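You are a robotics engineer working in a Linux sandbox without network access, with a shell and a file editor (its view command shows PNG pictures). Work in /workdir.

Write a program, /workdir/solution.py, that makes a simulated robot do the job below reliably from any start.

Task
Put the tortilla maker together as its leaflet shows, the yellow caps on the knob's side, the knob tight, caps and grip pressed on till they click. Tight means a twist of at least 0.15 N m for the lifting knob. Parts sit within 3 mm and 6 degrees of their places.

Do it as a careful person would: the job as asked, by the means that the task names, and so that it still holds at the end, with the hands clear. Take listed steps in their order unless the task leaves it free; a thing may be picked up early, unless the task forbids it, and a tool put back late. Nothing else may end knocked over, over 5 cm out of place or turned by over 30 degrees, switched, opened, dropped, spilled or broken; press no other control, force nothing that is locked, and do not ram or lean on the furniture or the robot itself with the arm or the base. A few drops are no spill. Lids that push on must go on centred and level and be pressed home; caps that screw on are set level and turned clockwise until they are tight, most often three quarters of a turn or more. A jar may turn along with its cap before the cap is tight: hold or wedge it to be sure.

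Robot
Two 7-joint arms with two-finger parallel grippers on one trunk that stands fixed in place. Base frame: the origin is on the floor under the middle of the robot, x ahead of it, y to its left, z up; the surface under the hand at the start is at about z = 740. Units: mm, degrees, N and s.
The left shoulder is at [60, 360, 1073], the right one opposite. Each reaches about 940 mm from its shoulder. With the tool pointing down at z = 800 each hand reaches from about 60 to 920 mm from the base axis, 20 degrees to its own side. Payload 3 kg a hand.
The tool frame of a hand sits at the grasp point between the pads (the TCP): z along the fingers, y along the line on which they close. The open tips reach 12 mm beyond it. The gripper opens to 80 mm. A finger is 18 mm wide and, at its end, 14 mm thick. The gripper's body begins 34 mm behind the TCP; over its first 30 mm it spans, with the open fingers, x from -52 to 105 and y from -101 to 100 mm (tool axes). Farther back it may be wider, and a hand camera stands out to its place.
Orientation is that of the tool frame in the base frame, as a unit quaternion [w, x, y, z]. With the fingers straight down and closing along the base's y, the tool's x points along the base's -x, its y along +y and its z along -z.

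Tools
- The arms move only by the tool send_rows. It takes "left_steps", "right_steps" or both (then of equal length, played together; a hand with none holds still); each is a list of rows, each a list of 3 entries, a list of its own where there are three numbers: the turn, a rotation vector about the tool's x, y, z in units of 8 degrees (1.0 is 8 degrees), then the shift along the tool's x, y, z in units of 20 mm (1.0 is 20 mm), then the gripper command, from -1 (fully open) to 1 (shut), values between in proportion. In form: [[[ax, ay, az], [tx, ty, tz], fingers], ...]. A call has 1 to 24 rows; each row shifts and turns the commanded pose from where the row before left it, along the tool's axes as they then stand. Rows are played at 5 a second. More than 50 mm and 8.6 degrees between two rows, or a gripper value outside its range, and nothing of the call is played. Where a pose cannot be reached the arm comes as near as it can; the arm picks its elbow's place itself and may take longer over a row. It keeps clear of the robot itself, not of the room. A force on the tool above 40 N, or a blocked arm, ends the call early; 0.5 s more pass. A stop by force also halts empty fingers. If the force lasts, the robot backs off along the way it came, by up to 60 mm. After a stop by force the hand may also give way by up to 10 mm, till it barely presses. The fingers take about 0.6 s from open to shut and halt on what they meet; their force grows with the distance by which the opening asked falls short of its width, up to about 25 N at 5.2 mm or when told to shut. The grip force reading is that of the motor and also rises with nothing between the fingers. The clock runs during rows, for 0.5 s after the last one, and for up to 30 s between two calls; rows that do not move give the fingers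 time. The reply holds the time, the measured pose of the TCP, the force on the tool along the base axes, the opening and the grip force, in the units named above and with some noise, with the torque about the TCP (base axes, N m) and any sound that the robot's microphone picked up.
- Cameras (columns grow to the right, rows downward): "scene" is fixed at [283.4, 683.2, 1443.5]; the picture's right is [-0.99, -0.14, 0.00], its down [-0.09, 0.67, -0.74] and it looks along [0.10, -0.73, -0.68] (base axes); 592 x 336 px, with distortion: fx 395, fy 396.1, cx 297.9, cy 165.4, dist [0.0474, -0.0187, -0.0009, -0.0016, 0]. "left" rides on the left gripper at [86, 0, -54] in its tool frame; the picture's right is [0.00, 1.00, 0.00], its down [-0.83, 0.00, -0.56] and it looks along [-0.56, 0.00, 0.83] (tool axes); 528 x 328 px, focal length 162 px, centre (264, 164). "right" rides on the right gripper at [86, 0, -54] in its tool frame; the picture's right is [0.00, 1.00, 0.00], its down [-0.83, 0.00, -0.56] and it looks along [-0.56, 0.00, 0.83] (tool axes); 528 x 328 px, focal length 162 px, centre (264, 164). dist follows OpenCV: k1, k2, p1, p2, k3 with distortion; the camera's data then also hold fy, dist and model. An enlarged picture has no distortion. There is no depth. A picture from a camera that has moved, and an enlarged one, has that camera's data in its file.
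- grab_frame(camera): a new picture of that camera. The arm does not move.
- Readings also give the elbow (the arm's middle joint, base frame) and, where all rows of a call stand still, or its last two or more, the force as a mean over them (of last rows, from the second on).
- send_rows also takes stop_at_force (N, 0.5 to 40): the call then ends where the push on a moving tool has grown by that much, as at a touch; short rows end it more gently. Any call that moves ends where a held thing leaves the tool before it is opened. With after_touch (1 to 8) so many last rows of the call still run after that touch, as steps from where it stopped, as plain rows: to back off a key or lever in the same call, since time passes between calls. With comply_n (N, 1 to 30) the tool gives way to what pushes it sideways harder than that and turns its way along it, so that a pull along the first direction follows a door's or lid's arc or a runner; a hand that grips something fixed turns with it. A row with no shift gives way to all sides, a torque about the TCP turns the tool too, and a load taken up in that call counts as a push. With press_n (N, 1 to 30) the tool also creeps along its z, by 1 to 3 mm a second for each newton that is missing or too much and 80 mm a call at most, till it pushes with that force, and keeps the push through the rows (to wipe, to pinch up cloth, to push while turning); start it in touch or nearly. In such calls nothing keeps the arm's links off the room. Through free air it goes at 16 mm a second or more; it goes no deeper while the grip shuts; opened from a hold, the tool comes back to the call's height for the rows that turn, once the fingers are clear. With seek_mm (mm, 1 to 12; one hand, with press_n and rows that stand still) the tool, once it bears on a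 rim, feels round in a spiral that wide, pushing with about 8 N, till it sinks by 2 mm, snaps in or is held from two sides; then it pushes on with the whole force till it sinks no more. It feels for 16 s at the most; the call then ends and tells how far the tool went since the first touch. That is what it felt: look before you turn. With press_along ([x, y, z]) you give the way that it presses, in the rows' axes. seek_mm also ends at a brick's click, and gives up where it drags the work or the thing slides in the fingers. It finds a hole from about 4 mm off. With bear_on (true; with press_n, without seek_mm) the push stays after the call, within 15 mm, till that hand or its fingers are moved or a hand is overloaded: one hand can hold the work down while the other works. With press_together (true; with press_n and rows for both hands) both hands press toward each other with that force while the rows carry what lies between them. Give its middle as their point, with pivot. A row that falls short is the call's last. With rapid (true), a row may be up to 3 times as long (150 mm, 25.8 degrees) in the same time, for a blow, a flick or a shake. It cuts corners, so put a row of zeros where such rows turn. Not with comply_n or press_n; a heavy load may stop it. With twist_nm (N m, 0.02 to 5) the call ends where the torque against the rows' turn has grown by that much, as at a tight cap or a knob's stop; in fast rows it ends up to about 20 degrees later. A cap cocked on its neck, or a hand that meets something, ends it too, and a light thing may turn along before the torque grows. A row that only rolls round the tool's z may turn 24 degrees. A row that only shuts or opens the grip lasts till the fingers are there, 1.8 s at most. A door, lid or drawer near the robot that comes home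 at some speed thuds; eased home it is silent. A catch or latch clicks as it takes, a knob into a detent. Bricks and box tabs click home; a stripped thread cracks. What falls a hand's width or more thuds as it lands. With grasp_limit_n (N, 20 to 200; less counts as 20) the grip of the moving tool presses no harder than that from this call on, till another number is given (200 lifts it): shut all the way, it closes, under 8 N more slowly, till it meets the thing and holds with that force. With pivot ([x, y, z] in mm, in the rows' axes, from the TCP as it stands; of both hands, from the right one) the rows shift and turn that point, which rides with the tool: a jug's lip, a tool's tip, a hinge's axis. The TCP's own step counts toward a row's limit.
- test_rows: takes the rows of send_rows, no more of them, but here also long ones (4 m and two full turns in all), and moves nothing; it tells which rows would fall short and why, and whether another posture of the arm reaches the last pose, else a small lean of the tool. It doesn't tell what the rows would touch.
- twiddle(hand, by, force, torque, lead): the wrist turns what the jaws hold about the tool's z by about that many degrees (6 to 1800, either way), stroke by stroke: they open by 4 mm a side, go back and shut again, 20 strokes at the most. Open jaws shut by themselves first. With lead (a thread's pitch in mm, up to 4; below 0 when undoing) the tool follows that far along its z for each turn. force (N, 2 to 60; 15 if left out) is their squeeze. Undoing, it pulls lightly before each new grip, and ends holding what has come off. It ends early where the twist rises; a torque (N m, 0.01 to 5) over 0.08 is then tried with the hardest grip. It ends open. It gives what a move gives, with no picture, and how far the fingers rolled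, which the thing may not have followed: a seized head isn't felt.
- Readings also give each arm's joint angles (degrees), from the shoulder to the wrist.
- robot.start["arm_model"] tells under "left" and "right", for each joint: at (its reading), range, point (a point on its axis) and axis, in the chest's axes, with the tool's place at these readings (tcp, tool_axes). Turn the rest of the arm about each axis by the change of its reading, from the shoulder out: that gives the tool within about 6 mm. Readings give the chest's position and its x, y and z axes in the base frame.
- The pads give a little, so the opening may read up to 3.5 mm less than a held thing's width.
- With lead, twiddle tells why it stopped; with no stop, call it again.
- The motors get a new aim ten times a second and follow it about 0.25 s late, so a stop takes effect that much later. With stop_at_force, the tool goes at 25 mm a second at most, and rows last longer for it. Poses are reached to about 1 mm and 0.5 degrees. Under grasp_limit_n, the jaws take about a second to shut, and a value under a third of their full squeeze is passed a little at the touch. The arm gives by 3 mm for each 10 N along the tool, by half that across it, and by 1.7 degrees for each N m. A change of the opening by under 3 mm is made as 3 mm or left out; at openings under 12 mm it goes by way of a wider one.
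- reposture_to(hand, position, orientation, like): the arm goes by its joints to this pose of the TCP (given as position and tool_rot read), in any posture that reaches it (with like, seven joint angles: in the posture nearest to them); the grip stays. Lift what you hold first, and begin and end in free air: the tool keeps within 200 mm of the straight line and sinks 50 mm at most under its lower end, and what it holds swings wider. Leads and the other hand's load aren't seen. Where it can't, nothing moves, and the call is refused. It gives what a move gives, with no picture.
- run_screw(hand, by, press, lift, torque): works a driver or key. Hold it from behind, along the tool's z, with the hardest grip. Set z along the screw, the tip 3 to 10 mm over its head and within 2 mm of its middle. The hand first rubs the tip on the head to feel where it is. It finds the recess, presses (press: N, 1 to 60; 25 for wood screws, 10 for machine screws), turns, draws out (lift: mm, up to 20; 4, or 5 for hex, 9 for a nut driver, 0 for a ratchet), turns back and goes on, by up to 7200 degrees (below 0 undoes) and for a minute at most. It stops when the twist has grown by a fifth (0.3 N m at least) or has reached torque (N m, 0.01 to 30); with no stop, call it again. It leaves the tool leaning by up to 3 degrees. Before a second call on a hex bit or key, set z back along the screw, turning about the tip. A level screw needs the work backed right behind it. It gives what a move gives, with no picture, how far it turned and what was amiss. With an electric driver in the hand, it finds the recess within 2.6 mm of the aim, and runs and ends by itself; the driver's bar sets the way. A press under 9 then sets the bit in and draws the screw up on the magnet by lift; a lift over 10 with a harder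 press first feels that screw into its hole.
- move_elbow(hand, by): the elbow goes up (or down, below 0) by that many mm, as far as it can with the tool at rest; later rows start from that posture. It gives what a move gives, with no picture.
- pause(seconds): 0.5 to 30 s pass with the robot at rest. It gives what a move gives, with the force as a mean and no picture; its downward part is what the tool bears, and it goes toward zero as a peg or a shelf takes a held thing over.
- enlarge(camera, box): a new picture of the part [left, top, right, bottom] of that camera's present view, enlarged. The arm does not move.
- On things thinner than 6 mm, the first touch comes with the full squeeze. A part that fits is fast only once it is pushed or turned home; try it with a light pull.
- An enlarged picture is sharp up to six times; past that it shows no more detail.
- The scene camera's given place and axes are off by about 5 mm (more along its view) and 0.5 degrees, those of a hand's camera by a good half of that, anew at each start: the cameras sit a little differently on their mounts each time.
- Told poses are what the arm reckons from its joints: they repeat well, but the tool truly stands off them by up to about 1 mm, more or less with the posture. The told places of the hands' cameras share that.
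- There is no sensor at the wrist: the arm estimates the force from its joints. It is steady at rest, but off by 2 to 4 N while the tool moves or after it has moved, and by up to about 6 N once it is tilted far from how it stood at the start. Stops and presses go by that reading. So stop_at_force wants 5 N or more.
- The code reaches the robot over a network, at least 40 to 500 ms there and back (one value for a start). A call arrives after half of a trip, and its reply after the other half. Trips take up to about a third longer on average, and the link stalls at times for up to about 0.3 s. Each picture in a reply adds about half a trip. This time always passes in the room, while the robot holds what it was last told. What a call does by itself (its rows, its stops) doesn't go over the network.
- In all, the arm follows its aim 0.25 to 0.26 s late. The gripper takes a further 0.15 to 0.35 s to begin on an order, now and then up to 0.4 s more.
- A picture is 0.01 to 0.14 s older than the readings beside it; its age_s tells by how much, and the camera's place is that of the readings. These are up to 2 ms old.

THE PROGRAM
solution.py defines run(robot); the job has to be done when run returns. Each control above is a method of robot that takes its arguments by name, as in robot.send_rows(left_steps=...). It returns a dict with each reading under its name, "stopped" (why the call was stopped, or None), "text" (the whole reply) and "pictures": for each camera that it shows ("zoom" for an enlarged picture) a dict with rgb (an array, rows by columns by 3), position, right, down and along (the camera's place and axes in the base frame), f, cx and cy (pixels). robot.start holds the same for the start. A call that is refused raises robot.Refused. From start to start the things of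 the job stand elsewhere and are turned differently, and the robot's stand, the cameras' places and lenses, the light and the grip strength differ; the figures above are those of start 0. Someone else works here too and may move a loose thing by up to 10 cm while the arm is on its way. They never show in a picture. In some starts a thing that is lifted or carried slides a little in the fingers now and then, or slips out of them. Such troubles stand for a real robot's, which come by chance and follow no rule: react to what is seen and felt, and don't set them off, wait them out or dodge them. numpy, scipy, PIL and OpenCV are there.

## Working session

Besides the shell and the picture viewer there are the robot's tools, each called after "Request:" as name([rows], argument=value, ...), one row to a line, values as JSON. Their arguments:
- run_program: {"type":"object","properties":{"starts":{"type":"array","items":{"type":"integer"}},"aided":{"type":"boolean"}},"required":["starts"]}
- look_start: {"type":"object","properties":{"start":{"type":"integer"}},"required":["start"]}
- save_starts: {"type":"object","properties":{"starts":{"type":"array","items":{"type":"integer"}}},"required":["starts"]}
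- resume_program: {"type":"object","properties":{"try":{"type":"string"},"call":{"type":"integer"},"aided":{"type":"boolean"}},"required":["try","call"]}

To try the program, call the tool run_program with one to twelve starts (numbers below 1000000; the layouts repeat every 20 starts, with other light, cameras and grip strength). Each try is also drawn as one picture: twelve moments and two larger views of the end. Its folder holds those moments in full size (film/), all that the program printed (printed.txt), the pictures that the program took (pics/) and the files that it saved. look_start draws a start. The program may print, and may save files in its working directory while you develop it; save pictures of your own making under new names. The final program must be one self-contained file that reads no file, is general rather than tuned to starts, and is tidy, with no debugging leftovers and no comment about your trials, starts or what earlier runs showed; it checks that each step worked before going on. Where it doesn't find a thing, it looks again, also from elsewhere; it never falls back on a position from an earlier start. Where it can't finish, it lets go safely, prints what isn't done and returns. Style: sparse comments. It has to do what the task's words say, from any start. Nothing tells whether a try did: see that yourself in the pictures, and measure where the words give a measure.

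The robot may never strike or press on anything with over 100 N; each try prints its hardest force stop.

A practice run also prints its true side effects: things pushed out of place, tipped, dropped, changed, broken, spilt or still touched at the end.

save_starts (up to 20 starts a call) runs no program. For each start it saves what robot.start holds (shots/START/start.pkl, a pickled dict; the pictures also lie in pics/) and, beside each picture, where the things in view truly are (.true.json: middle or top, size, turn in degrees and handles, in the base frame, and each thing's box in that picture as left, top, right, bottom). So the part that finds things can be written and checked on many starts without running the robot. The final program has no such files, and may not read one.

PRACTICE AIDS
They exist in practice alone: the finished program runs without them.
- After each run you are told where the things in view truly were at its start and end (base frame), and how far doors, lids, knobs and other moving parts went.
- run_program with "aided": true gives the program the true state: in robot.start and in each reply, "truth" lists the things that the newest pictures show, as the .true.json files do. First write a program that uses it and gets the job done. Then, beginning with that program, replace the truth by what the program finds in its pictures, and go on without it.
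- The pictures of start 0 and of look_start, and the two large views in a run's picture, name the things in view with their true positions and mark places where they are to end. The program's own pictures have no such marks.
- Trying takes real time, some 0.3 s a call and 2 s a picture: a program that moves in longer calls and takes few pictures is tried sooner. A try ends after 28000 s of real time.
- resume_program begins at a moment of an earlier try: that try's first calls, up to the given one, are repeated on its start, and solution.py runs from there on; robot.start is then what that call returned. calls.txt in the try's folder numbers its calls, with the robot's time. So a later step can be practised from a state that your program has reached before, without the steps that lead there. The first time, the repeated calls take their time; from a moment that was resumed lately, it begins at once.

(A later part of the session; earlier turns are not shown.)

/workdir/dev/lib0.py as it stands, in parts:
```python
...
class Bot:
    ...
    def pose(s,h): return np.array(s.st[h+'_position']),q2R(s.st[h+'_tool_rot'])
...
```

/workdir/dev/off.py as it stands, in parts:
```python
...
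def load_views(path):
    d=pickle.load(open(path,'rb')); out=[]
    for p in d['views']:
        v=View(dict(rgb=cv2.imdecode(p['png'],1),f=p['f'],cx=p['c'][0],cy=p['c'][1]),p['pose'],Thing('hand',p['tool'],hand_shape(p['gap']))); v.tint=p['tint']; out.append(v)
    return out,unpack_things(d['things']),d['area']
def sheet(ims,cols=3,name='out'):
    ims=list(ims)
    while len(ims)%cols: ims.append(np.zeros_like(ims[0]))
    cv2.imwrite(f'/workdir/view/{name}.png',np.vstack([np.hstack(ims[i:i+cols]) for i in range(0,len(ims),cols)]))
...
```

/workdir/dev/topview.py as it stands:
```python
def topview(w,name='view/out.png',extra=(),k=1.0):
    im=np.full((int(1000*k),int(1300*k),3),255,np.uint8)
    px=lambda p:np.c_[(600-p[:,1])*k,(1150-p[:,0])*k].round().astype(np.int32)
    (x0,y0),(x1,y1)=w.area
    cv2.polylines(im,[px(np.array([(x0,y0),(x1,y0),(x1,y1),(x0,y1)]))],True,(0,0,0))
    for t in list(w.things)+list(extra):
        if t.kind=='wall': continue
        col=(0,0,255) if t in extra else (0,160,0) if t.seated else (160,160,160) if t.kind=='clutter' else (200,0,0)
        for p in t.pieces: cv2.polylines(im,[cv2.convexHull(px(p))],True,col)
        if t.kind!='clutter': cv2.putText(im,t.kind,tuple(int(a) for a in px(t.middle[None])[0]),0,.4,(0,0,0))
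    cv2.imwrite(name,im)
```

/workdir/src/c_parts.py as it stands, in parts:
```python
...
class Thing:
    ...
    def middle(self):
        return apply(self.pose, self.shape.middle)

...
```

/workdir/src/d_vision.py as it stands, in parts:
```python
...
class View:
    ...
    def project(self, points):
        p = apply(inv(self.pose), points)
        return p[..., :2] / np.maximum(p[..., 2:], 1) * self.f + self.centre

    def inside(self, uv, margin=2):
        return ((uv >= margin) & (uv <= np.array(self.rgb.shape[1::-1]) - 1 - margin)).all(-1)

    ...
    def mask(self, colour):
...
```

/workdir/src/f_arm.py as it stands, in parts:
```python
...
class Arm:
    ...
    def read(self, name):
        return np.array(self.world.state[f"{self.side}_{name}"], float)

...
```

```bash
cd /workdir && cat src/e_find.py src/d_vision.py
```

```text
# ---------------------------------------------------------------- finding things

def table_tint(views):
    """The table's colour: the warmer half of the brighter half of what lies on its plane."""
    spots = np.stack(np.meshgrid(span(180, 12) + 650, span(480, 12), TABLE), -1).reshape(-1, 3)
    samples = []
    for view in views:
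        uv = view.project(spots)
        u, v = uv[view.inside(uv)].round().astype(int).T
        if len(u) > 50:
            samples.append(view.chroma[v, u][view.smooth[v, u, 1] >= np.median(view.smooth[v, u, 1])])
    samples = np.vstack(samples)
    tint = np.median(samples[samples[:, 1] > np.median(samples[:, 1])], 0)
    for _ in range(3):
        tint = samples[np.linalg.norm(samples - tint, axis=1) < 0.08].mean(0)
    return tint


COLOUR = {"base": "walnut", "plate": "walnut", "lever": "walnut", "tall post": "walnut", "short post": "walnut",
          "leaflet": "white", "liner": "white", "holder": "shade", "rest": "other", "grip": "red", "knob": "red",
          "cap": "yellow", "pin": "steel"}
UPRIGHT = np.eye(4)
POST_STANCES = [UPRIGHT, turn(Y, 90), turn(X, 90), turn(X, 180)]
STANCES = {"leaflet": [turn(Y, 30)], "lever": [UPRIGHT, turn(Y, 90)], "short post": POST_STANCES, "tall post": POST_STANCES,
           "cap": [UPRIGHT, turn(Y, 90), turn(Y, -90)], "grip": [UPRIGHT, turn(Y, -90)], "knob": [UPRIGHT, turn(Y, 74), turn(Y, 180)]}
LOOKALIKES = {"plate": [turn(Z, 180)], "liner": [turn(Z, a) for a in (90, 180, 270)],
              "lever": [shift(0, 7, 0) @ turn(Z, 180), shift(0, 31, 0) @ turn(Z, 180)],
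              "short post": [shift(0, 0, 66) @ turn(X, 180)], "tall post": [shift(0, 0, 90) @ turn(X, 180)],
              "cap": [shift(17.4, 0, 0) @ turn(Z, 180)], "grip": [shift(57, 0, 0) @ turn(Z, 180)]}
FIXTURES = ("base", "rest", "holder", "leaflet")
FREE = (6, 6, 6, 10, 10, 10)
REGION = np.array([(150, -660), (1100, 520)])
CELL = 4


def hull(views, colour, corner, size, known=(), cell=CELL, doubt=0.02):
    """For each cell of a grid (z, x, y), the share of the views in which it has the colour."""
    hits, votes = np.zeros((2, size[2], size[0], size[1]), np.float32)
    for view in views:
        mask = view.mask(colour)
        explained = view.cover([p for t in known if colour in ("vivid", "other", COLOUR.get(t.kind)) for p in t.pieces], 2)
        screened = view.cover([p for t in known for p in t.pieces], 1)
        weight = np.where(explained, 0.05, np.where(screened & ~mask, 0.3, 1.0)) * ~view.cover(view.hand.pieces[:7], 5)
        layers = np.dstack([weight * np.where(explained, 0.4, mask), weight]).astype(np.float32)
        lens = np.array([(view.f, 0, view.centre[0]), (0, view.f, view.centre[1]), (0, 0, 1)]) @ inv(view.pose)[:3]
        for k in range(size[2]):
            to_pixels = np.c_[cell * lens[:, 1], cell * lens[:, 0], lens @ (*corner[:2], corner[2] + cell * k, 1)]
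            warped = cv2.warpPerspective(layers, to_pixels, (size[1], size[0]), flags=cv2.INTER_NEAREST | cv2.WARP_INVERSE_MAP)
            hits[k] += warped[..., 0]
            votes[k] += warped[..., 1]
    return hits / (votes + doubt)


def on_floor(shape, T):
    T = T @ shift(-shape.skin.mean(0))
    return raised(T, -apply(T, shape.skin)[:, 2].min())


@functools.cache
def probes(kind, stance):
    """A stance set on the floor, and points that should and should not have the thing's colour."""
    shape = SHAPES[kind]
    T = STANCES.get(kind, [UPRIGHT])[stance]
    if kind == "leaflet":
        foot = np.outer(span(205, 10), Y) + Z
        ends = np.array([(x, y, 1) for x in range(3, 20, 2) for y in (-200, 200)])
        return raised(T, 5), np.vstack([foot + 6 * X, ends]), np.vstack([foot - 6 * X, ends * (1, 1.15, 1)])
    if kind == "rest":
        loads = [(-81, -43), (-81, -3), (52, -43), (52, -3), (-20, 39), (20, 39)]
        gaps = [(x, y) for x in (-81, -20, 52) for y in (-23, 16, -62)] + [(85, -43), (85, -3), (-60, 39), (60, 39)]
        return T, *(np.array([(x + d, y + e, 16) for x, y in spots for d in (-4, 4) for e in (-3, 3)]) for spots in (loads, gaps))
    T = on_floor(shape, T)
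    if kind == "holder":
        holes = np.array([(x + dx, dy, 21) for x in (-72, -24, 24, 72) for dx in (-4, 4) for dy in (-7, 0, 7)])
        return T, holes, np.vstack([holes + 17 * X, holes - 17 * X])
    skin, solids = apply(T, shape.skin), shape.placed(T)
    points = np.random.default_rng(0).uniform(skin.min(0) - (9, 9, 0), skin.max(0) + 9, (40000, 3))
    gap, lateral = clearances(points, solids), clearances(points * (1, 1, 0), [p[np.abs(p[:, 2]) < 0.9] for p in solids])
    return T, points[gap < -0.7][:160], points[(gap > 4) & (gap < 9) & (lateral > -10)][:160]


def alike(kind, A, B, shift_limit, turn_limit):
    shape = SHAPES[kind]
    if np.linalg.norm(apply(A, shape.middle) - apply(B, shape.middle)) > shift_limit:
        return False
    if kind in ROUND:
        return lean(A[:3, :3] @ ROUND[kind], B[:3, :3] @ ROUND[kind]) < turn_limit
    return min(angle(A @ twin, B) for twin in twins(kind)) < turn_limit


def guesses(grid, corner, kind, levels, count):
    """The poses at which the thing best fills the coloured cells."""
    large = SHAPES[kind].is_large
    pad = 60 if large else 20
    padded = np.pad(grid, ((0, 26), (pad, pad), (pad, pad)), "edge")
    strides = np.array(padded.strides)[[1, 2, 0]] // padded.itemsize
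    yaws = span(40, 2) if kind == "leaflet" else range(0, 360, 4 if large else 15)
    found = []
    for stance, level in itertools.product(range(len(STANCES.get(kind, [UPRIGHT]))), levels):
        pose, inner, outer = probes(kind, stance)
        layer = grid[min(int((level + inner[:, 2].mean()) / CELL), len(grid) - 1)]
        cells = np.argwhere(cv2.dilate(layer, None, iterations=9 if kind in ("holder", "rest") else 1) > 0.55)
        cells = cells[(cells % 2 == 0).all(1)] if large else cells
        for yaw in yaws if len(cells) else ():
            spun = shift(CELL / 2, CELL / 2, level) @ turn(Z, yaw)
            filled, spilt = (padded.ravel()[((cells + pad) @ strides[:2])[:, None] + (apply(spun, p) // CELL).astype(int) @ strides]
                             for p in (inner, outer))
            score = filled.mean(1) - 0.6 * spilt.mean(1)
            found += [(score[k], (*(corner[:2] + CELL * cells[k]), TABLE + level), yaw, pose) for k in np.argsort(-score)[:3]]
    best = []
    for score, place, yaw, pose in sorted(found, key=lambda f: -f[0]):
        if len(best) == count or score < 0.3 or best and score < best[0][0] - 0.15:
            break
        T = shift(place) @ turn(Z, yaw) @ pose
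        if not any(alike(kind, T, U, 15, 25) for _, U in best):
            best.append((score, T))
    return best


def sharpest(views, thing, count=5):
    points = thing.points
    shares = [v.inside(v.project(points)).mean() for v in views]
    showing = [v for v, share in zip(views, shares) if share > 0.4 * max(shares)]
    return sorted(showing, key=lambda v: np.linalg.norm(v.pose[:3, 3] - thing.middle) / v.f)[:count]


def screens_for(thing, known):
    return [s for t in known if t is not thing and t.kind in SHAPES and t.clearance(thing.points, cap=90) < 90 for s in t.solids]


def grounded(thing):
    """The pose set exactly level on the table or on the rest; None where the thing doesn't lie so."""
    up = max(np.vstack([thing.pose[:3, :3].T, -thing.pose[:3, :3].T]), key=lambda axis: axis[2])
    T = shift(thing.middle) @ turn(unit(np.cross(up, Z)), lean(up, Z)) @ shift(-thing.middle) @ thing.pose
    drop = min(apply(T, thing.shape.skin)[:, 2].min() - TABLE - np.array([-0.5, 5.5]), key=abs)
    return raised(T, -drop) if lean(up, Z) < 2.5 and abs(drop) < 2.5 else None


def credit(views, shape, T, score, known):
    """The score of a pose, less where little of the thing would show or where it would lie inside another."""
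    body, screens = apply(T, shape.pieces[0]), [s for t in known for s in t.solids]
    room = min([t.clearance(body) for t in known if t.kind in SHAPES] + [apply(T, shape.skin)[:, 2].min() - TABLE])
    shown = sum(len(view.outline(shape, T, screens)[0]) for view in views) / len(shape.edges)
    return score * min(1, shown / 0.4) * (room > -6)


def settle(views, thing, known):
    """Takes a rough pose to the best one near it. Returns how well that is borne out."""
    views, screens, shape = sharpest(views, thing), screens_for(thing, known), thing.shape
    slide = span(15, 3) if shape.is_large else span(6, 2)
    moves = moves_about(shift(thing.middle), slide, slide, 0, 0, 0, span(2, 2) if shape.is_large else span(14, 7))
    T = moves[np.argmax(sweep(views, shape, thing.pose, moves, 1.5, screens))] @ thing.pose
    results = [fit(views, shape, T, (6, 6, 0, 0, 0, 6), (4, 2, 1.2), screens)]
    if results[0][1] < 0.85 and thing.kind not in FIXTURES:
        T, score = fit(views, shape, T, FREE, (6, 4, 3, 2, 1.2), screens)
        results.append((T, score - 0.04))
    thing.pose, score = max([(T, credit(views, shape, T, score, known)) for T, score in results], key=lambda r: r[1])
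    return score


def tip_up(views, thing, known):
    """Like settle, for a thing that leans on another."""
    views, screens, shape, points = sharpest(views, thing), screens_for(thing, known), thing.shape, thing.points[::3]
    tilts = span(28, 4) if shape.is_large else span(42, 7)
    moves = moves_about(shift(thing.middle), span(8, 4), span(8, 4), 0, tilts, tilts, 0)
    moves[:, 2, 3] = points[:, 2].min() - (moves[:, 2, :3] @ points.T).min(1)
    best = moves[np.argsort(-sweep(views, shape, thing.pose, moves, 2, screens))[:4]]
    results = [fit(views, shape, move @ thing.pose, FREE, (6, 4, 3, 2, 1.2), screens) for move in best]
    thing.pose, score = max([(T, credit(views, shape, T, score, known)) for T, score in results], key=lambda r: r[1])
    return score - 0.04


def search(views, kind, known, area, levels=(0,)):
    """The likeliest thing of this kind in the area that is not yet known, and how sure that is."""
    corner = np.r_[area[0], TABLE + CELL / 2]
    height = max(levels) + (100 if kind in ("tall post", "short post", "grip") else 52)
    grid = hull(views, COLOUR[kind], corner, (np.r_[area[1] - area[0], height] // CELL).astype(int).tolist(), known)
    best, top, filled = None, 0.0, 0.0
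    for filling, T in guesses(grid, corner, kind, levels, 12):
        thing = Thing(kind, T)
        score = settle(views, thing, known)
        if score + filling > top + filled:
            best, top, filled = thing, score, filling
        if top > 0.88:
            break
    poses = [best.pose @ other for other in LOOKALIKES.get(kind, []) + [UPRIGHT]] if best else []
    for refine in (settle, tip_up):
        for thing in [Thing(kind, T) for T in poses if refine is settle or top < 0.72 and kind not in FIXTURES]:
            score = refine(views, thing, known)
            if score > top:
                best, top = thing, score
    return best, top


def table_area(views):
    size = (np.ptp(REGION, axis=0) // CELL).tolist()
    top = hull(views, "table", np.r_[REGION[0], TABLE], size + [1])[0] > 0.5
    top = cv2.morphologyEx(top.astype(np.uint8), cv2.MORPH_OPEN, np.ones((5, 5)))
    rows = top.mean(1) > 0.25
    return np.array([REGION[0] + CELL * np.array([rows.argmax(), (top[rows].mean(0) > 0.15).argmax()]), REGION[1]])


def clutter(views, known, area, cell=12):
    """Blocks around whatever else stands on the table."""
    corner = np.r_[area[0], TABLE + cell / 2]
    grid = hull(views, "vivid", corner, (np.ptp(area, axis=0) // cell).astype(int).tolist() + [12], known, cell, 1.0) > 0.72
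    points = corner + cell * np.argwhere(grid & grid[:4].any(0))[:, [1, 2, 0]]
    points = points[clearances(points, [s for t in known for s in t.solids]) > 22]
    tiles = points[:, :2] // (4 * cell)
    groups = [points[(tiles == tile).all(1)] for tile in np.unique(tiles, axis=0)]
    shape = Shape()
    for group in (g for g in groups if len(g) > 3):
        shape.block((*(group.min(0)[:2] - cell / 2), TABLE), group.max(0) + cell / 2, 24)
    return [Thing("clutter", np.eye(4), shape)] if shape.solids else []


# ---------------------------------------------------------------- pictures and edge fits

def told_pose(picture):
    return frame(picture["position"], [picture["right"], picture["down"], picture["along"]])


def contrast(slope, dark_side):
    light = slope.mean(-1)
    strength = np.sqrt(light ** 2 + 2 * ((slope - light[..., None]) ** 2).sum(-1))
    return np.where(dark_side * light < 0, 0.25 * strength, strength)


class View:
    def __init__(self, picture, pose, hand=None):
        self.pose = pose
        self.hand = hand
        self.screens = hand.solids[:7] if hand else []
        self.tint = None  # the table's colour to this camera
        self.f = picture["f"]
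        self.centre = np.array([picture["cx"], picture["cy"]]) - 0.5
        self.rgb = np.asarray(picture["rgb"])
        self.smooth = cv2.GaussianBlur(self.rgb.astype(np.float32), (0, 0), 0.7)

    def project(self, points):
        p = apply(inv(self.pose), points)
        return p[..., :2] / np.maximum(p[..., 2:], 1) * self.f + self.centre

    def inside(self, uv, margin=2):
        return ((uv >= margin) & (uv <= np.array(self.rgb.shape[1::-1]) - 1 - margin)).all(-1)

    def cover(self, pieces, margin):
        """The pixels on which these convex sets of points fall."""
        mask = np.zeros(self.rgb.shape[:2], np.uint8)
        for points in pieces:
            points = points[apply(inv(self.pose), points)[:, 2] > 8]
            if len(points):
                cv2.fillConvexPoly(mask, cv2.convexHull(self.project(points).round().astype(np.int32)), 1)
        return cv2.dilate(mask, None, iterations=margin) > 0

    def chroma(self):
        return -np.diff(np.log(self.smooth + 3), axis=2)

    def mask(self, colour):
        warmth, yellowness = np.moveaxis(self.chroma - self.tint, 2, 0)
        redness, light = warmth - 0.52 * yellowness, self.smooth[..., 1]
        grey = (warmth + yellowness < -0.22) & (np.abs(redness) < 0.12)
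        if colour == "shade":
            reach = int(self.f / 30) * 2 + 1
            return (light < 0.75 * cv2.morphologyEx(light, cv2.MORPH_CLOSE, np.ones((reach, reach)))) & ~grey & (np.abs(redness + 0.03) < 0.1)
        table = (np.abs(redness) < 0.07) & (np.abs(warmth + yellowness) < 0.17)
        return {"table": table, "other": ~table | (light < 60),
                "walnut": (redness > 0.07) & (redness < 0.3), "red": redness > 0.35, "yellow": redness < -0.13,
                "white": grey & (light > 85), "steel": grey | (light < 60) & (warmth < 0.03),
                "vivid": np.abs(redness) > 0.09}[colour]

    def outline(self, shape, T, screens=()):
        """Rows and body-frame points of the shape's edges that show in this picture."""
        eye = self.pose[:3, 3]
        rows, points = shape.seen_from(apply(inv(T), eye))
        world = apply(T, points)
        keep = self.inside(self.project(world), 4)
        keep[keep] = ~hidden(world[keep], eye, self.screens + list(screens))
        return rows[keep], points[keep]

    def trace(self, shape, T, reach, screens=()):
        """Finds, across each visible edge and up to reach mm from it, the nearest strong step."""
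        rows, points = self.outline(shape, T, screens)
        if not len(rows):
            return None
        edges = shape.edges[rows]
        world = apply(T, points)
        uv = self.project(world)
        run = self.project(apply(T, points + 0.1 * edges[:, 3:6])) - uv
        normal = unit(run)[:, ::-1] * (-1, 1)
        size = apply(inv(self.pose), world)[:, 2] / self.f
        width = np.maximum(reach / size, 1.5)
        pitch = max(0.5, np.median(width) / 24)
        steps = np.arange(-int(width.max() / pitch) - 4, int(width.max() / pitch) + 5) * pitch
        spread = np.linspace(-10, 10, 5) * np.clip(size, 0.6, 2)[:, None]
        grid = uv[:, None, None] + spread[:, :, None, None] * run[:, None, None] + steps[:, None] * normal[:, None, None]
        strips = cv2.remap(self.smooth, grid.reshape(len(rows), -1, 2).astype(np.float32), None, cv2.INTER_LINEAR,
                           borderMode=cv2.BORDER_REPLICATE).reshape(len(rows), 5, -1, 3).mean(1)
        strips /= strips.mean(1, keepdims=True) + 25
        k = max(1, round(1 / pitch))
        slope, steps = strips[:, 2 * k:] - strips[:, :-2 * k], steps[k:-k]
        strength = contrast(slope, edges[:, 13:14])
        left, mid, right = strength[:, :-2], strength[:, 1:-1], strength[:, 2:]
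        worth = np.sqrt(mid) * (mid >= left) * (mid > right) * np.exp(-(steps[1:-1] / width[:, None]) ** 2)
        pick = np.arange(len(rows)), worth.argmax(1)
        left, mid, right = left[pick], mid[pick], right[pick]
        offset = steps[1:-1][pick[1]] + pitch * np.clip((right - left) / (4 * mid - 2 * left - 2 * right + 1e-9), -1, 1)
        sure = np.clip((mid - 0.025) / 0.075, 0, 1) * (worth.max(1) > 0.03)
        return {"view": self, "rows": rows, "points": points, "normal": normal, "size": size, "sure": sure,
                "weight": edges[:, 14], "found": uv + offset[:, None] * normal, "offset": offset, "width": width}


def sweep(views, shape, T, moves, blur, screens=()):
    """How well the edges of the shape at T fall on the pictures' edges after each of the moves."""
    total, count = np.zeros(len(moves)), 1e-9
    for view in views:
        rows, points = view.outline(shape, T, screens)
        if len(rows) < 6:
            continue
        thin = slice(None, None, len(rows) // 150 + 1)
        edges, world = shape.edges[rows][thin], apply(T, points[thin])
        sigma = blur * view.f / np.linalg.norm(world.mean(0) - view.pose[:3, 3])
        image = cv2.GaussianBlur(np.log(view.smooth + 25), (0, 0), max(sigma, 0.5))
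        ends = np.stack([world, world + edges[:, 3:6] @ T[:3, :3].T])
        uv, ahead = view.project(np.einsum("mij,knj->kmni", moves[:, :3, :3], ends) + moves[:, None, :3, 3])
        across = unit(ahead - uv)[..., ::-1] * (-1, 1) * max(sigma, 1)
        a, b = (cv2.remap(image, (uv + s * across).astype(np.float32), None, cv2.INTER_LINEAR,
                          borderMode=cv2.BORDER_REPLICATE) for s in (1, -1))
        strength = contrast(a - b, edges[:, 13]) * view.inside(uv)
        total += strength / (strength + 0.15) @ edges[:, 14]
        count += edges[:, 14].sum()
    return total / count


def moves_about(axes, *ranges):
    """All combinations of shifts along and turns about the axes."""
    v = np.stack(np.meshgrid(*ranges), -1).reshape(-1, 6)
    moves = np.tile(np.eye(4), (len(v), 1, 1))
    moves[:, :3, :3], moves[:, :3, 3] = Rotation.from_rotvec(v[:, 3:], degrees=True).as_matrix(), v[:, :3]
    return axes @ moves @ inv(axes)


def span(limit, step):
    return np.arange(-limit, limit + step / 2, step)


def misses(traces, T):
    """Distances, in pixels, from the shape's edges to the steps that were found."""
    return np.concatenate([np.sum((t["view"].project(apply(T, t["points"])) - t["found"]) * t["normal"], 1)
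                           for t in traces])


def gather(traces, key):
    return np.concatenate([t[key] for t in traces])


def robust_step(residual, x, sigma, traces, rounds=4):
    """Gauss-Newton step with outliers faded out and a prior of spread sigma about zero."""
    r0 = residual(x)
    free = np.flatnonzero(sigma)
    J = np.stack([(residual(x + 1e-3 * np.eye(len(x))[k]) - r0) / 1e-3 for k in free], 1)
    trust = gather(traces, "sure") * gather(traces, "weight")
    width = gather(traces, "width")
    prior = np.diag(1 / sigma[free] ** 2)
    dx = np.zeros(len(free))
    for scale in np.linspace(0.7, 0.3, rounds):
        w = trust / (1 + ((r0 + J @ dx) / (scale * width)) ** 2) ** 2 / np.maximum(1, width / 3) ** 2
        dx = -np.linalg.solve(J.T @ (J * w[:, None]) + prior, J.T @ (w * r0) + prior @ x[free])
    x = x.copy()
    x[free] += dx
    return x


def trace_all(views, shape, T, reach, screens=()):
    return [t for t in (v.trace(shape, T, reach, screens) for v in views) if t]


def support(views, shape, T, screens=(), tolerance=0.6):
    """The share of the shape's visible edges that the pictures bear out."""
    traces = trace_all(views, shape, T, 1.5 * tolerance, screens)
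    if not traces or len(gather(traces, "rows")) < 8:
        return 0.0
    close = np.abs(gather(traces, "offset")) < np.maximum(tolerance / gather(traces, "size"), 1.0)
    return float(np.average(close * gather(traces, "sure"), weights=gather(traces, "weight")))


def fit(views, shape, T, sigma, reaches=(4, 2, 1, 0.5), screens=(), axes=None):
    """Moves the shape onto its edges. sigma is its freedom along and about the axes (default: the base's)."""
    axes = shift(apply(T, shape.skin.mean(0))) if axes is None else axes
    rest = inv(axes) @ T
    x = np.zeros(6)
    for reach in reaches:
        traces = trace_all(views, shape, axes @ motion(x) @ rest, reach, screens)
        if traces:
            x = robust_step(lambda v: misses(traces, axes @ motion(v) @ rest), x, np.array(sigma, float), traces)
    T = axes @ motion(x) @ rest
    return T, support(views, shape, T, screens, max(0.6, 0.6 * reaches[-1]))
```

```bash
cd /workdir && cat src/c_parts.py && cat dev/off.py && cat dev/devtools.py
```

```text
# ---------------------------------------------------------------- the parts
# The base's frame: x toward the notch and the knob, y toward the short posts, z up from the table.

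def cross_hole(shape, half, y, z):
    for s in (-1, 1):
        shape.circle((s * half, y, z), s * X, 4.5, hole=True, weight=1.5)
    return shape


def base_shape():
    shape = Shape(3).cage((-85, -125, 0), (85, 125, 24), skip=(Z, -Z)).block((-85, -125, 0), (85, 125, 20))
    for s in (-1, 1):
        shape.block((-85, s * 71, 0), (85, s * 125, 24)).block((71, s * 16, 0), (85, s * 71, 24))
        shape.line((-85, s * 125, 24), (85, s * 125, 24), Z, s * Y).line((85, s * 16, 24), (85, s * 125, 24), Z, X)
        for t in (-1, 1):
            shape.recess(s * 26 - 7.2, t * 103 - 11.2, s * 26 + 7.2, t * 103 + 11.2, 24, weight=2)
    shape.block((-85, -71, 0), (-71, 71, 24)).line((-85, -125, 24), (-85, 125, 24), Z, -X)
    pocket = [(85, 16), (71, 16), (71, 71), (-71, 71), (-71, -71), (71, -71), (71, -16), (85, -16)]
    for a, b in zip(pocket, pocket[1:]):
        shape.line((*a, 24), (*b, 24), Z, Z, dark=1, weight=0.4)
    return shape.line((85, -16, 20), (85, 16, 20), Z, X, weight=0.4)


def notch_shape():
    """What tells the base's two long sides apart: the notch's walls, and the unbroken rim across from them."""
    shape = Shape(2).line((-71, -13, 22.5), (-71, 13, 22.5), Z, Z)
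    return shape.line((73, 16, 22.5), (83, 16, 22.5), Z, Z).line((73, -16, 22.5), (83, -16, 22.5), Z, Z)


def liner_shape():
    return (Shape(3).sheet((-69.3, -69.3, 0), (69.3, 69.3, 3.8), (X, Y, -X, -Y)).sheet((69.3, -14.8, 0), (98, 14.8, 3.8), (Y, -Y))
            .box((91, -14.5, 3.8), (98, 14.5, 21.7), 0.6, skip=(-Z,)))


def post_shape(height):
    shape = Shape(2).box((-10, -15, 16), (10, 15, height), 0.8).box((-7, -11, 0), (7, 11, 16), 0.3, skip=(Z,))
    return cross_hole(shape, 10, 0, height - 17)


def plate_shape():
    shape = Shape(3).box((-80, -87, 0), (80, 86, 20), 0.8, skip=(-Z,)).box((-14.8, -81, 20), (14.8, 118, 45), 0.8)
    return cross_hole(shape, 14.8, 103, 33).rod((55, -51, 20), Z, 11, 2.5, (False, True))


def lever_shape():
    shape = Shape(3).box((-15, -118, 0), (15, 125, 22), 0.8).rod((0, 125, 11), Y, 24, 7, (False, True))
    return cross_hole(shape, 15, -103, 11)


def holder_shape():
    shape = Shape(4).box((-95, -22, 0), (95, 22, 21), skip=(-Z,))
    for x in (-72, -24, 24, 72):
        shape.recess(x - 8, -12, x + 8, 12, 21)
    return shape


def rest_shape():
    shape = Shape(4).box((-100, -60, 0), (100, 60, 6), skip=(-Z,))
    rails = [(-15, 15, 39, 14, 14)] + [r for y in (-43, -3) for r in ((48, 56, y, 9.5, 10.5), (-62, -20, y, 4.5, 15))]
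    for (x0, x1, y, inner, top), s in itertools.product(rails, (-1, 1)):
        shape.block((x0, y + s * inner, 6), (x1, y + s * (inner + 3), top))
    for kind, T in ON_REST:
        shape.join(SHAPES[kind], T, solid=False)
    return shape


def leaflet_shape():
    """The leaning board, with y along its foot and z up its face."""
    return Shape(6).cage((0, -210, 0), (0.1, 210, 297), skip=(X,)).block((0, -210, 0), (14, 210, 297), 20)


@functools.cache
def hand_shape(opening):
    shape = Shape()
    finger = ((9, 0, 14.4, -5, 11.3), (10, 7, 22, -18, -5), (10.5, 12, 27, -34, -18))
    for s, (half, inner, outer, z0, z1) in itertools.product((-1, 1), finger):
        shape.block((-half, s * (opening / 2 + inner), z0), (half, s * (opening / 2 + outer), z1), 4)
    for lo, hi in (((-20, -101, -60), (20, 101, -34)), ((-30, -103, -140), (30, 103, -60)),
                   ((-52, -19, -87), (-20, 19, -47)), ((68, -16, -87), (107, 16, -47)), ((30, -8, -100), (68, 8, -66))):
        shape.block(lo, hi)
    return shape


def pad_shape(opening):
    """The borders of the dark finger pads, as the hand's own camera sees them."""
    shape, g = Shape(0.8), opening / 2
    for s in (-1, 1):
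        for a, b in (((8.79, 9.36, -4), (8.79, 9.36, 9)), ((8.8, 8.1, 10.55), (8.8, 1.8, 10.55)),
                     ((-8.8, 1.5, -4.56), (-8.8, 7.8, -4.56)), ((-7, 7.975, -5), (7, 7.975, -5))):
            shape.line((a[0], s * (g + a[1]), a[2]), (b[0], s * (g + b[1]), b[2]), X, X, dark=-s)
    return shape


SHAPES = {
    "base": base_shape(), "liner": liner_shape(), "short post": post_shape(66), "tall post": post_shape(90),
    "plate": plate_shape(), "lever": lever_shape(), "holder": holder_shape(), "leaflet": leaflet_shape(),
    "pin": Shape(1.5).rod((1, 0, 0), X, 17, 9).rod((18, 0, 0), X, 72.3, 4, (False, True)).rod((90.3, 0, 0), X, 11, 2.8, (False, True)),
    "cap": Shape(1.2).rod((0, 0, 0), X, 17.4, 8.95).circle((0, 0, 0), -X, 3.85, hole=True, weight=0.5),
    "grip": Shape(2).rod((0, 0, 0), X, 54, 13).circle((0, 0, 0), -X, 8.1, hole=True).circle((60, 0, 0), X, 8.7),
    "knob": Shape(1.5).rod((0, 0, 0), Z, 10, 9.9, (True, False)).rod((0, 0, 14), Z, 10, 14).circle((0, 0, 28), Z, 9, weight=0.3),
}
ON_REST = [("grip", shift(-30, 39, 19))] + [(kind, shift(x, y, 15)) for kind, x in (("pin", -90), ("cap", 43)) for y in (-43, -3)]
SHAPES["rest"] = rest_shape()
ROUND = {"pin": X, "cap": X, "grip": X, "knob": Z}


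def twins(kind):
    """The turns after which a part looks as before."""
    if kind == "lever":
        return [np.eye(4), shift(0, 0, 22) @ turn(Y, 180)]
    return [np.eye(4), turn(Z, 180)] if kind in ("short post", "tall post", "holder") else [np.eye(4)]


class Thing:
    def __init__(self, kind, pose, shape=None):
        self.kind = kind
        self.pose = pose
        self.shape = shape or SHAPES[kind]
        self.seated = False

    @property
    def middle(self):
        return apply(self.pose, self.shape.middle)

    @property
    def points(self):
        return apply(self.pose, self.shape.skin)

    @property
    def pieces(self):
        return [apply(self.pose, points) for points in self.shape.pieces]

    @property
    def solids(self):
        return self.shape.placed(self.pose)

    def is_within(self, reach, point):
        local = (point - self.pose[:3, 3]) @ self.pose[:3, :3]
        return max(*(self.shape.lo - local), *(local - self.shape.hi)) < reach

    def clearance(self, points, radii=0.0, cap=40.0):
        local = apply(inv(self.pose), points)
        radii = np.broadcast_to(radii, len(local))
        outside = functools.reduce(np.maximum, np.maximum(self.shape.lo - local, local - self.shape.hi).T)
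        near = outside - radii < cap
        return float((clearances(local[near], self.shape.solids) - radii[near]).min(initial=cap)) if near.any() else cap


import glob
for f in sorted(glob.glob('/workdir/src/*.py'))+['/workdir/dev/devtools.py']: exec(compile(open(f).read(),f,'exec'))
class Fake:
    start={}; Refused=Exception; n=0; clock=0; t0=time.time()
SPY=Fake()
def log(*a): print(*a)
def show(*a): pass
def load(run,k): return restore(Fake(),f'/workdir/runs/{run}/cp_{k}.pkl')
def load(run,k):
    global CP
    d=pickle.load(open(f'/workdir/runs/{run}/cp_{k}.pkl','rb')); CP=((run,k),d); r=Fake(); r.start=d['start']
    w=World(r); dev_restore(w); return w
_load=load
def load(run,k):
    w=_load(run,k) if not isinstance(k,str) else None
    if w is None:
        global CP
        d=pickle.load(open(f'/workdir/runs/{run}/cp_{k}.pkl','rb')); CP=((run,0),d); r=Fake(); r.start=d['start']; w=World(r); dev_restore(w)
    d=CP[1]; w.state.update(d.get('state',{}))
    for h,(i,hold,e) in d.get('held',{}).items(): a=w.arms[h]; a.held,a.hold,a.entry=w.things[i],hold,e
    return w
def why(arm,q0,q1):
    w=arm.world; worst={}
    for q in np.linspace(q0,q1,30):
        T=arm.chain.forward(q)[0]
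        for t in w.around():
            for n,c in (('hand',t.clearance(apply(T,hand_shape(round(arm.gap)).skin))),('links',t.clearance(*arm.links(q))),('held',t.clearance(apply(T@arm.hold,arm.held.shape.skin)) if arm.held else 99)):
                if c<14: worst[n,t.kind]=round(min(c,worst.get((n,t.kind),99)))
        c=arm.apart(q,arm.other.read('joint angles'))
        if c<14: worst['arm']=round(min(c,worst.get('arm',99)))
    return worst
exec(open('/workdir/dev/topview.py').read())
def load_views(path):
    d=pickle.load(open(path,'rb')); out=[]
    for p in d['views']:
        v=View(dict(rgb=cv2.imdecode(p['png'],1),f=p['f'],cx=p['c'][0],cy=p['c'][1]),p['pose'],Thing('hand',p['tool'],hand_shape(p['gap']))); v.tint=p['tint']; out.append(v)
    return out,unpack_things(d['things']),d['area']
def sheet(ims,cols=3,name='out'):
    ims=list(ims)
    while len(ims)%cols: ims.append(np.zeros_like(ims[0]))
    cv2.imwrite(f'/workdir/view/{name}.png',np.vstack([np.hstack(ims[i:i+cols]) for i in range(0,len(ims),cols)]))
def reason(arm,T,opening,ignore=()):
    w=arm.world; q,cost=arm.chain.solve(T,passes=1)
    if q is None: return 'ik'
    if arm.apart(q,arm.other.home_joints)<15: return 'apart'
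    pieces=hand_shape(round(opening)).pieces; c,s=arm.links(q)
    for n,p,r in (('fing',apply(T,np.vstack(pieces[:6])),0),('body',apply(T,np.vstack(pieces[6:])),2),('wrist',c[:3],s[:3]+10),('fore',c[3:-1],s[3:-1]+10),('elbow',c[-1:],s[-1:]+10)):
        if (p[:,2]-r).min()-TABLE<.8: return n+'-table'
        for t in w.around(ignore):
            if (d:=t.clearance(p,r))<.8: return f'{n}-{t.kind[:5]}{d:.0f}'
    return f'{arm.effort(T,opening,ignore):.0f}'
def table(w,thing,pose=None,way=3,ignore=(),k=0):
    pose=max(same_poses(thing),key=lambda T:T[2,2]) if pose is None else pose
    point,widths,pitches=GRASPS[thing.kind]; point=point[k]
    for arm in w.arms.values():
        for yaw,width in widths.items():
            o=[]
            for p in pitches:
                T=pose@backed(pinch(point,yaw,p),way)
                if T[2,2]<=-.45 and abs(T[2,1])<=.55: o.append(f'{p:.0f}:'+reason(arm,T,width+8,ignore))
            if o: print(' ',arm.side[0],yaw,' '.join(o))
def shot(run,n,w=None):
    """View of call n of a run (uses the calibrated mounts of w)"""
    import json
    w=w or load(run,1); raw=open(f'/workdir/runs/{run}/raw.txt').read(); i=raw.index(f'#{n} enlarge'); side='left' if "'left'" in raw[i:i+45] else 'right'
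    first=int(re.match(r'#(\d+)',raw).group(1)); off=0
    gap=float(re.findall(side+r'_finger_gap: ([\d.]+)',raw[:i])[-1]); a=w.arms[side]
    f=sorted(glob.glob(f'/workdir/runs/{run}/pics/*_zoom.png'),key=lambda f:int(f.split('/')[-1].split('_')[0]))[len(re.findall(r'^#\d+ enlarge',raw[:i],re.M))][:-4]; p=json.load(open(f+'.json')); p['rgb']=cv2.imread(f+'.png')[:,:,::-1].copy()
    tool=told_pose(p)@inv(a.told_mount); v=View(p,tool@a.mount,Thing('hand',tool,hand_shape(round(gap)))); v.tint=a.tint; return v
import pickle, os, time, traceback, re
np.set_printoptions(precision=2,suppress=True,linewidth=250)
class Spy:
    def __init__(self, robot):
        global SPY; SPY=self
        self._r=robot; self.start=robot.start; self.Refused=robot.Refused; self.truths=[robot.start.get('truth')]; self.n=0; self.last=robot.start; self.t0=time.time(); self.clock=0
    def __getattr__(self,name):
        f=getattr(self._r,name)
        def g(**k):
            self.n+=1
            try: r=f(**k)
            except self.Refused as e:
                log('REFUSED',name,str(e)[:200]); raise
            self.last=r; self.clock=r.get('clock',self.clock)
            if r.get('pictures'): self.truths.append(r.get('truth'))
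            elif brief(r): log('  >',name,brief(r))
            with open('raw.txt','a') as o: o.write(f"#{self.n} {name} { {a:b for a,b in k.items() if 'steps' not in a} }\n{r['text']}\n")
            return r
        return g
def brief(r):
    return ' | '.join(l for l in r['text'].split('\n') if l and not re.match(r'(left_|right_|chest|clock|.* joints allow|stops so far)',l))[:300].replace('the commanded pose','')[:130]
def log(*a):
    with open('log.txt','a') as o: o.write(f'[{SPY.n} {SPY.clock:.0f}s r{time.time()-SPY.t0:.0f}] '+' '.join(f'{x:.2f}' if isinstance(x,float) else str(x) for x in a)+'\n')
def draw(v,items,screens=(),k=1):
    im=cv2.resize(v.rgb[:,:,::-1],None,fx=k,fy=k).copy()
    for shape,T in items:
        t=v.trace(shape,T,0.9,screens)
        if not t: continue
        uv=(v.project(apply(T,t['points']))+0.5)*k-0.5
        ok=(np.abs(t['offset'])<np.maximum(0.6/t['size'],1))&(t['sure']>0.3)
        for p,o in zip(uv,ok): cv2.circle(im,tuple(int(round(a*16)) for a in p),16,(0,255,0) if o else (255,0,255),-1,cv2.LINE_AA,4)
    return im[::-1,::-1].copy()
def pack(views):
    return [dict(png=cv2.imencode('.png',v.rgb)[1],f=v.f,c=v.centre+.5,pose=v.pose,tool=v.hand.pose,gap=round(2*abs(v.hand.shape.pieces[0][:,1]).min()),tint=v.tint) for v in views]
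def pack_things(things):
    return [(t.kind,t.pose,t.seated,None if t.shape is SHAPES.get(t.kind) else t.shape.__dict__) for t in things]
def unpack_things(items):
    out=[]
    for k,p,s,d in items:
        sh=None
        if d: sh=Shape(); sh.__dict__.update(d); sh.size=np.linalg.norm(sh.hi-sh.lo); sh.is_large=True
        t=Thing(k,frame(p[:3,3],p[:3,:3].T),sh); t.seated=s; out.append(t)
    return out
def dump_views(world,views):
    pickle.dump(dict(views=pack(views),things=pack_things(world.things),area=world.area),open(f'views_{SPY.n}.pkl','wb'))
NSHOW=[0]
def show(world,views,thing,T,score,screens):
    NSHOW[0]+=1
    ims=[draw(v,[(thing.shape,T)],screens) for v in views[-3:]]
    im=np.hstack(ims); cv2.putText(im,f'{SPY.n} {thing.kind} {score:.2f}',(3,320),0,.5,(255,255,0),1)
    name=f'fit_{SPY.n:04d}_{NSHOW[0]:03d}_{thing.kind[:5]}'
    cv2.imwrite(name+'.jpg',im)
    if score<0.65: log('   weak fit',name,score)
def checkpoint(world,name):
    log('CHECKPOINT',name)
    pickle.dump(dict(things=pack_things(world.things),area=world.area,n=SPY.n,heights=world.heights,arms={h:dict(mount=a.mount,told_mount=a.told_mount,tint=a.tint,opening=a.opening,aim=a.aim) for h,a in world.arms.items()},
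        state={k:v for k,v in world.state.items() if k not in ('pictures','truth')},held={h:(world.things.index(a.held),a.hold,a.entry) for h,a in world.arms.items() if a.held in world.things},
        start={k:v for k,v in SPY.start.items()}),open(f'cp_{name}.pkl','wb'))
def find_cp(robot):
    """the newest checkpoint whose stored readings match this start"""
    import glob
    if robot.start.get('clock',0)<1: return None
    key=np.r_[robot.start['left_position'],robot.start['right_position']]
    best=None
    for run,k in WANT:
        f=f'/workdir/runs/{run}/cp_{k}.pkl'
        d=pickle.load(open(f,'rb'))
        e=np.abs(np.r_[d['arms']['left']['aim'][:3,3],d['arms']['right']['aim'][:3,3]]-key).max()
        if best is None or e<best[0]: best=(e,run,k)
    return best[1:]
class Halt(Exception): pass
SKIP=False
def failed(world,e,attempt):
    log('FAILED',repr(e)[:150],'\n  '+traceback.format_exc().replace('\n','\n  ')); print(SPY.n,str(e)[:60])
    checkpoint(world,f'f{SPY.n}')
    if STOP and not any(k in str(e) for k in ('moved','slipped','differently')): raise Halt()
def dev_robot(robot):
    global CP
    robot=Spy(robot); r=find_cp(robot); CP=None
    if r:
        d=pickle.load(open(f'/workdir/runs/{r[0]}/cp_{r[1]}.pkl','rb')); CP=(r,d)
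        robot.start={**d['start'],**{k:v for k,v in robot.start.items() if k not in ('pictures','arm_model')}}; robot.n=d['n']
    return robot
def dev_restore(w):
    if not CP: return list(STEPS)
    r,d=CP; w.things=unpack_things(d['things']); w.area=d['area']; w.heights=d.get('heights',[739.2])
    for h,a in w.arms.items(): a.__dict__.update(d['arms'][h]); a.aim=frame(a.aim[:3,3],a.aim[:3,:3].T)
    return list(STEPS[r[1]:])
```

```bash
cd /workdir && cat dev/ed.py dev/f.sh dev/pins.py; ls runs/038_start86/ | grep -v fit_ | tr '\n' ' '; grep -n "gone\|found\|FAILED" runs/038_start86/log.txt | tail -32 | cut -c1-170
```

```text
import glob,re
def sub(old,new,count=1):
    hits=[p for p in glob.glob('/workdir/src/*.py')+['/workdir/dev/devtools.py'] if old in open(p).read()]
    assert len(hits)==1,(hits,old)
    s=open(hits[0]).read(); assert count==0 or s.count(old)==count,(s.count(old),old)
    open(hits[0],'w').write(s.replace(old,new))
def redef(name,new):
    """replace def name (top-level or method, by indentation of new)"""
    ind=re.match(r' *',new.lstrip('\n')).group() if new.strip() else ('    ' if name.startswith('.') else '')
    name=name.lstrip('.')
    pat=re.compile(r'^'+ind+r'def '+name+r'\(.*\n(?:(?:'+ind+r' .*)?\n)*',re.M)
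    hits=[p for p in glob.glob('/workdir/src/*.py') if pat.search(open(p).read())]
    assert len(hits)==1,(hits,name)
    s=open(hits[0]).read(); assert len(pat.findall(s))==1,name
    open(hits[0],'w').write(pat.sub(lambda m:(new.strip('\n')+m.group()[len(m.group().rstrip('\n')):]) if new.strip() else '',s))
#!/bin/bash
# f.sh run from to [width] : log lines between two call numbers
grep -v -E "\] found|^  |^$|weak fit" /workdir/runs/$1/log.txt | awk -F'[][ ]' -v a=$2 -v b=$3 '($2>=a && $2<=b)' | sed -E 's/ [0-9]+s r[0-9]+\]/]/; s/  +/ /g' | cut -c1-${4:-140}
import re,glob,sys,numpy as np
num=lambda s:[float(x) for x in re.findall(r'-?\d+\.?\d*(?:e-?\d+)?',s)]
out=[]
for d in sorted(sum((glob.glob(f'runs/{r}_*') for r in sys.argv[1:]),[])):
    cur=None; cp=None
    for l in open(d+'/log.txt'):
        if m:=re.search(r'CHECKPOINT (\d+)',l): cp=m.group(1)
        if m:=re.search(r'take pin (\w+) \[.*?\] [\d.]+ (\[.*\])',l):
            r=num(m.group(2)); cur=dict(run=d[5:8]+'_'+d[14:],cp=cp,arm=m.group(1)[0],pitch=round((180-abs(r[1]))*np.sign(r[1])),al=[],c=[],n=0,res='?'); out.append(cur)
        if cur and (m:=re.search(r'align pin daim \[.*?\] ([\d.]+)',l)): cur['al'].append(float(m.group(1)))
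        if cur and (m:=re.search(r'feed (\S+) (\d+) head (\[.*?\])',l)):
            cur['n']+=1; h=num(m.group(3))
            if m.group(2)=='1' and h[0]>-200 and cur['last'][1]=='0': cur['c'].append(round(cur['last'][0]))
            cur['last']=(h[0],m.group(2))
        if cur and 'check pin' in l: cur['res']='ok'
        if cur and 'FAILED' in l and cp in('9','13'): cur['res']=l.split("('")[1][4:24]; cur=None
        if cur and 'CHECKPOINT' in l: cur=None
from collections import defaultdict
g=defaultdict(list)
for c in out:
    if c['al'] and c['n']: g[c['cp'],c['pitch']].append(c)
for k in sorted(g):
    print(k,' '.join(f"{c['run'][2:]}{c['arm']}:{c['n']}{str(c['c']).replace(' ','') if c['c'] else ''}{'' if c['res']=='ok' else '!'}" for c in g[k]))
calls.txt cp_0.pkl cp_1.pkl cp_10.pkl cp_11.pkl cp_12.pkl cp_13.pkl cp_2.pkl cp_3.pkl cp_4.pkl cp_5.pkl cp_6.pkl cp_7.pkl cp_8.pkl cp_9.pkl cp_f1092.pkl cp_f1149.pkl cp_f1206.pkl cp_f1263.pkl cp_f1320.pkl cp_f175.pkl cp_f232.pkl cp_f975.pkl film.png log.txt printed.txt raw.txt solution.py views_1041.pkl views_1145.pkl views_1202.pkl views_1259.pkl views_1316.pkl views_228.pkl views_285.pkl views_99.pkl 4:[64 56s r61] found ['leaflet'] leaflet [843.55  -4.64 870.1 ] 0.77
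5:[64 56s r65] found ['base'] base [509.08 -57.65 752.  ] 0.66
11:[99 112s r133] found ['liner'] liner [ 643.58 -317.97  752.16] 0.80
12:[99 112s r158] found ['plate'] plate [622.68 139.22 759.76] 0.73
13:[99 112s r204] found ['lever'] lever [606.51 282.26 751.  ] 0.65
14:[99 112s r206] found ['holder'] holder [429.8  147.54 750.5 ] 0.90
15:[99 112s r209] found ['rest'] rest [ 450.9  -339.66  747.5 ] 0.78
16:[99 112s r235] found ['tall post', 'short post'] tall post [374.5  131.67 784.07] 0.83
17:[99 112s r251] found ['tall post', 'short post'] short post [427.28 328.51 774.76] 0.69
18:[99 112s r261] found ['tall post', 'short post'] tall post [628.72 351.23 785.59] 0.66
19:[99 112s r268] found ['short post'] short post [499.71 248.91 755.  ] 0.65
20:[99 112s r273] found ['knob'] knob [ 721.53 -453.79  752.  ] 0.86
49:[175 248s r447] FAILED Failed('no way to bring the short post to its place') 
62:[228 298s r510] found ['short post'] short post [495.37 239.59 755.  ] 0.64
66:[232 316s r527] FAILED Failed('no way to bring the short post to its place') 
79:[285 366s r582] found ['short post'] short post [492.62 229.23 755.  ] 0.75
332:[975 1283s r2204] FAILED Failed('the pin does not go through') 
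360:[1092 1452s r2384] gone ['pin']
361:[1092 1452s r2384] FAILED Failed('something has been moved') 
383:[1145 1501s r2444] found ['pin'] pin [ 769.24 -165.4   749.  ] 0.63
386:[1149 1528s r2461] FAILED Failed('no way to bring the pin to its place') 
399:[1202 1577s r2519] found ['pin'] pin [ 769.7  -164.46  748.39] 0.69
402:[1206 1603s r2536] FAILED Failed('no way to bring the pin to its place') 
415:[1259 1652s r2580] found ['pin'] pin [ 769.74 -165.34  749.  ] 0.61
418:[1263 1662s r2589] FAILED Failed('no way to bring the pin to its place') 
431:[1316 1712s r2650] found ['pin'] pin [ 769.22 -165.5   749.  ] 0.59
434:[1320 1740s r2668] FAILED Failed('no way to bring the pin to its place') 
```

```bash
cd /workdir && cat src/a_geom.py | sed -n 1,97p | grep -v '^$' | head -90; grep -n "def hidden" -A16 src/b_shape.py
```

```text
"""Assembles the tortilla maker with two arms, guided by the hand cameras and by touch."""
import dataclasses
import functools
import itertools
import cv2
import numpy as np
from scipy.spatial.transform import Rotation
TABLE = 740.0
X, Y, Z = np.eye(3)
HANDS = ("left", "right")
SIDE = {"left": 1, "right": -1}
OTHER = {"left": "right", "right": "left"}
class Failed(Exception):
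    """A step did not work."""
# ---------------------------------------------------------------- poses
def shift(*p):
    T = np.eye(4)
    T[:3, 3] = p[0] if len(p) == 1 else p
    return T
def turn(axis, degrees):
    T = np.eye(4)
    T[:3, :3] = cv2.Rodrigues(np.radians(degrees) * np.asarray(axis, float))[0]
    return T
def frame(origin, axes):
    T = shift(origin)
    T[:3, :3] = Rotation.from_matrix(np.transpose(axes)).as_matrix()
    return T
def motion(v):
    """Pose from three shifts (mm) and a rotation vector (degrees)."""
    T = turn(v[3:6], 1.0)
    T[:3, 3] = v[:3]
    return T
def inv(T):
    return np.linalg.inv(T)
def apply(T, points):
    return np.asarray(points, float) @ T[:3, :3].T + T[:3, 3]
def unit(v):
    return v / np.maximum(np.linalg.norm(v, axis=-1, keepdims=True), 1e-9)
def rotvec(T):
    return Rotation.from_matrix(T[:3, :3]).as_rotvec(degrees=True)
def angle(A, B):
    return float(np.degrees(np.arccos(np.clip((np.sum(A[:3, :3] * B[:3, :3]) - 1) / 2, -1, 1))))
def distance(A, B):
    return float(np.linalg.norm(A[:3, 3] - B[:3, 3]))
def heading(v):
    return float(np.degrees(np.arctan2(v[1], v[0])))
def lean(a, b):
    return float(np.degrees(np.arccos(np.clip(unit(a) @ unit(b), -1, 1))))
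def pinch(point, yaw=0.0, pitch=0.0):
    """A tool pose with the fingers down. The camera faces yaw; pitch raises it."""
    return shift(point) @ turn(Z, yaw) @ turn(Y, 180 + pitch)
def backed(T, way):
    return T @ shift(0, 0, -way)
def raised(T, height):
    return shift(0, 0, height) @ T
def between(A, B, count):
    twist, way = rotvec(inv(A) @ B), B[:3, 3] - A[:3, 3]
    return [shift(way * k / count) @ A @ turn(twist, k / count) for k in range(1, count + 1)]
115:def hidden(points, eye, solids, margin=0.0):
116-    """Which points have one of the solids between them and the eye."""
117-    out = np.zeros(len(points), bool)
118-    for planes in solids:
119-        a = points @ planes[:, :3].T + planes[:, 3] - margin
120-        b = planes[:, :3] @ eye + planes[:, 3] - margin
121-        t = a / np.where(a == b, 1e-9, a - b)
122-        enter = np.where(a > 0, np.where(b > 0, 2, t), 0).max(1)
123-        leave = np.where((a <= 0) & (b > 0), t, 1).min(1)
124-        out |= enter < leave
125-    return out
126-
127-
128-def clearances(points, solids):
129-    out = np.full(len(points), 1e3)
130-    for planes in solids:
131-        out = np.minimum(out, (planes[:, :3] @ points.T + planes[:, 3:]).max(0))
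```

```bash
cd /workdir && cat > /tmp/t.py <<'E'
exec(open('dev/off.py').read())
views,things,area=load_views('runs/038_start86/views_1145.pkl')
print(area,[(t.kind,t.middle.round()) for t in things if t.kind in('pin','leaflet')])
P=np.array([562,157,744.])
ims=[]
for v in views:
    uv=v.project(P)
    if v.inside(uv,20):
        r=int(75*v.f/np.linalg.norm(v.pose[:3,3]-P)); u,w=uv.astype(int)
        def crop(im): return cv2.resize(cv2.getRectSubPix(im,(2*r,2*r),(float(u),float(w))),(260,260),interpolation=cv2.INTER_NEAREST)
        ims+= [crop(v.rgb[:,:,::-1].copy()), crop(np.dstack([v.mask('steel').astype(np.uint8)*255]*3))]
        print(r,v.tint)
sheet(ims[:12],4)
E
python3 /tmp/t.py
```

```text
[[ 338 -520]
 [ 853  520]] [('leaflet', array([844.,  -5., 870.])), ('pin', array([406., -65., 796.]))]
48 [0.15 0.34]
51 [0.15 0.34]
62 [0.15 0.34]
57 [0.15 0.34]
35 [0.21 0.35]
46 [0.21 0.35]
53 [0.21 0.35]
38 [0.21 0.35]
```

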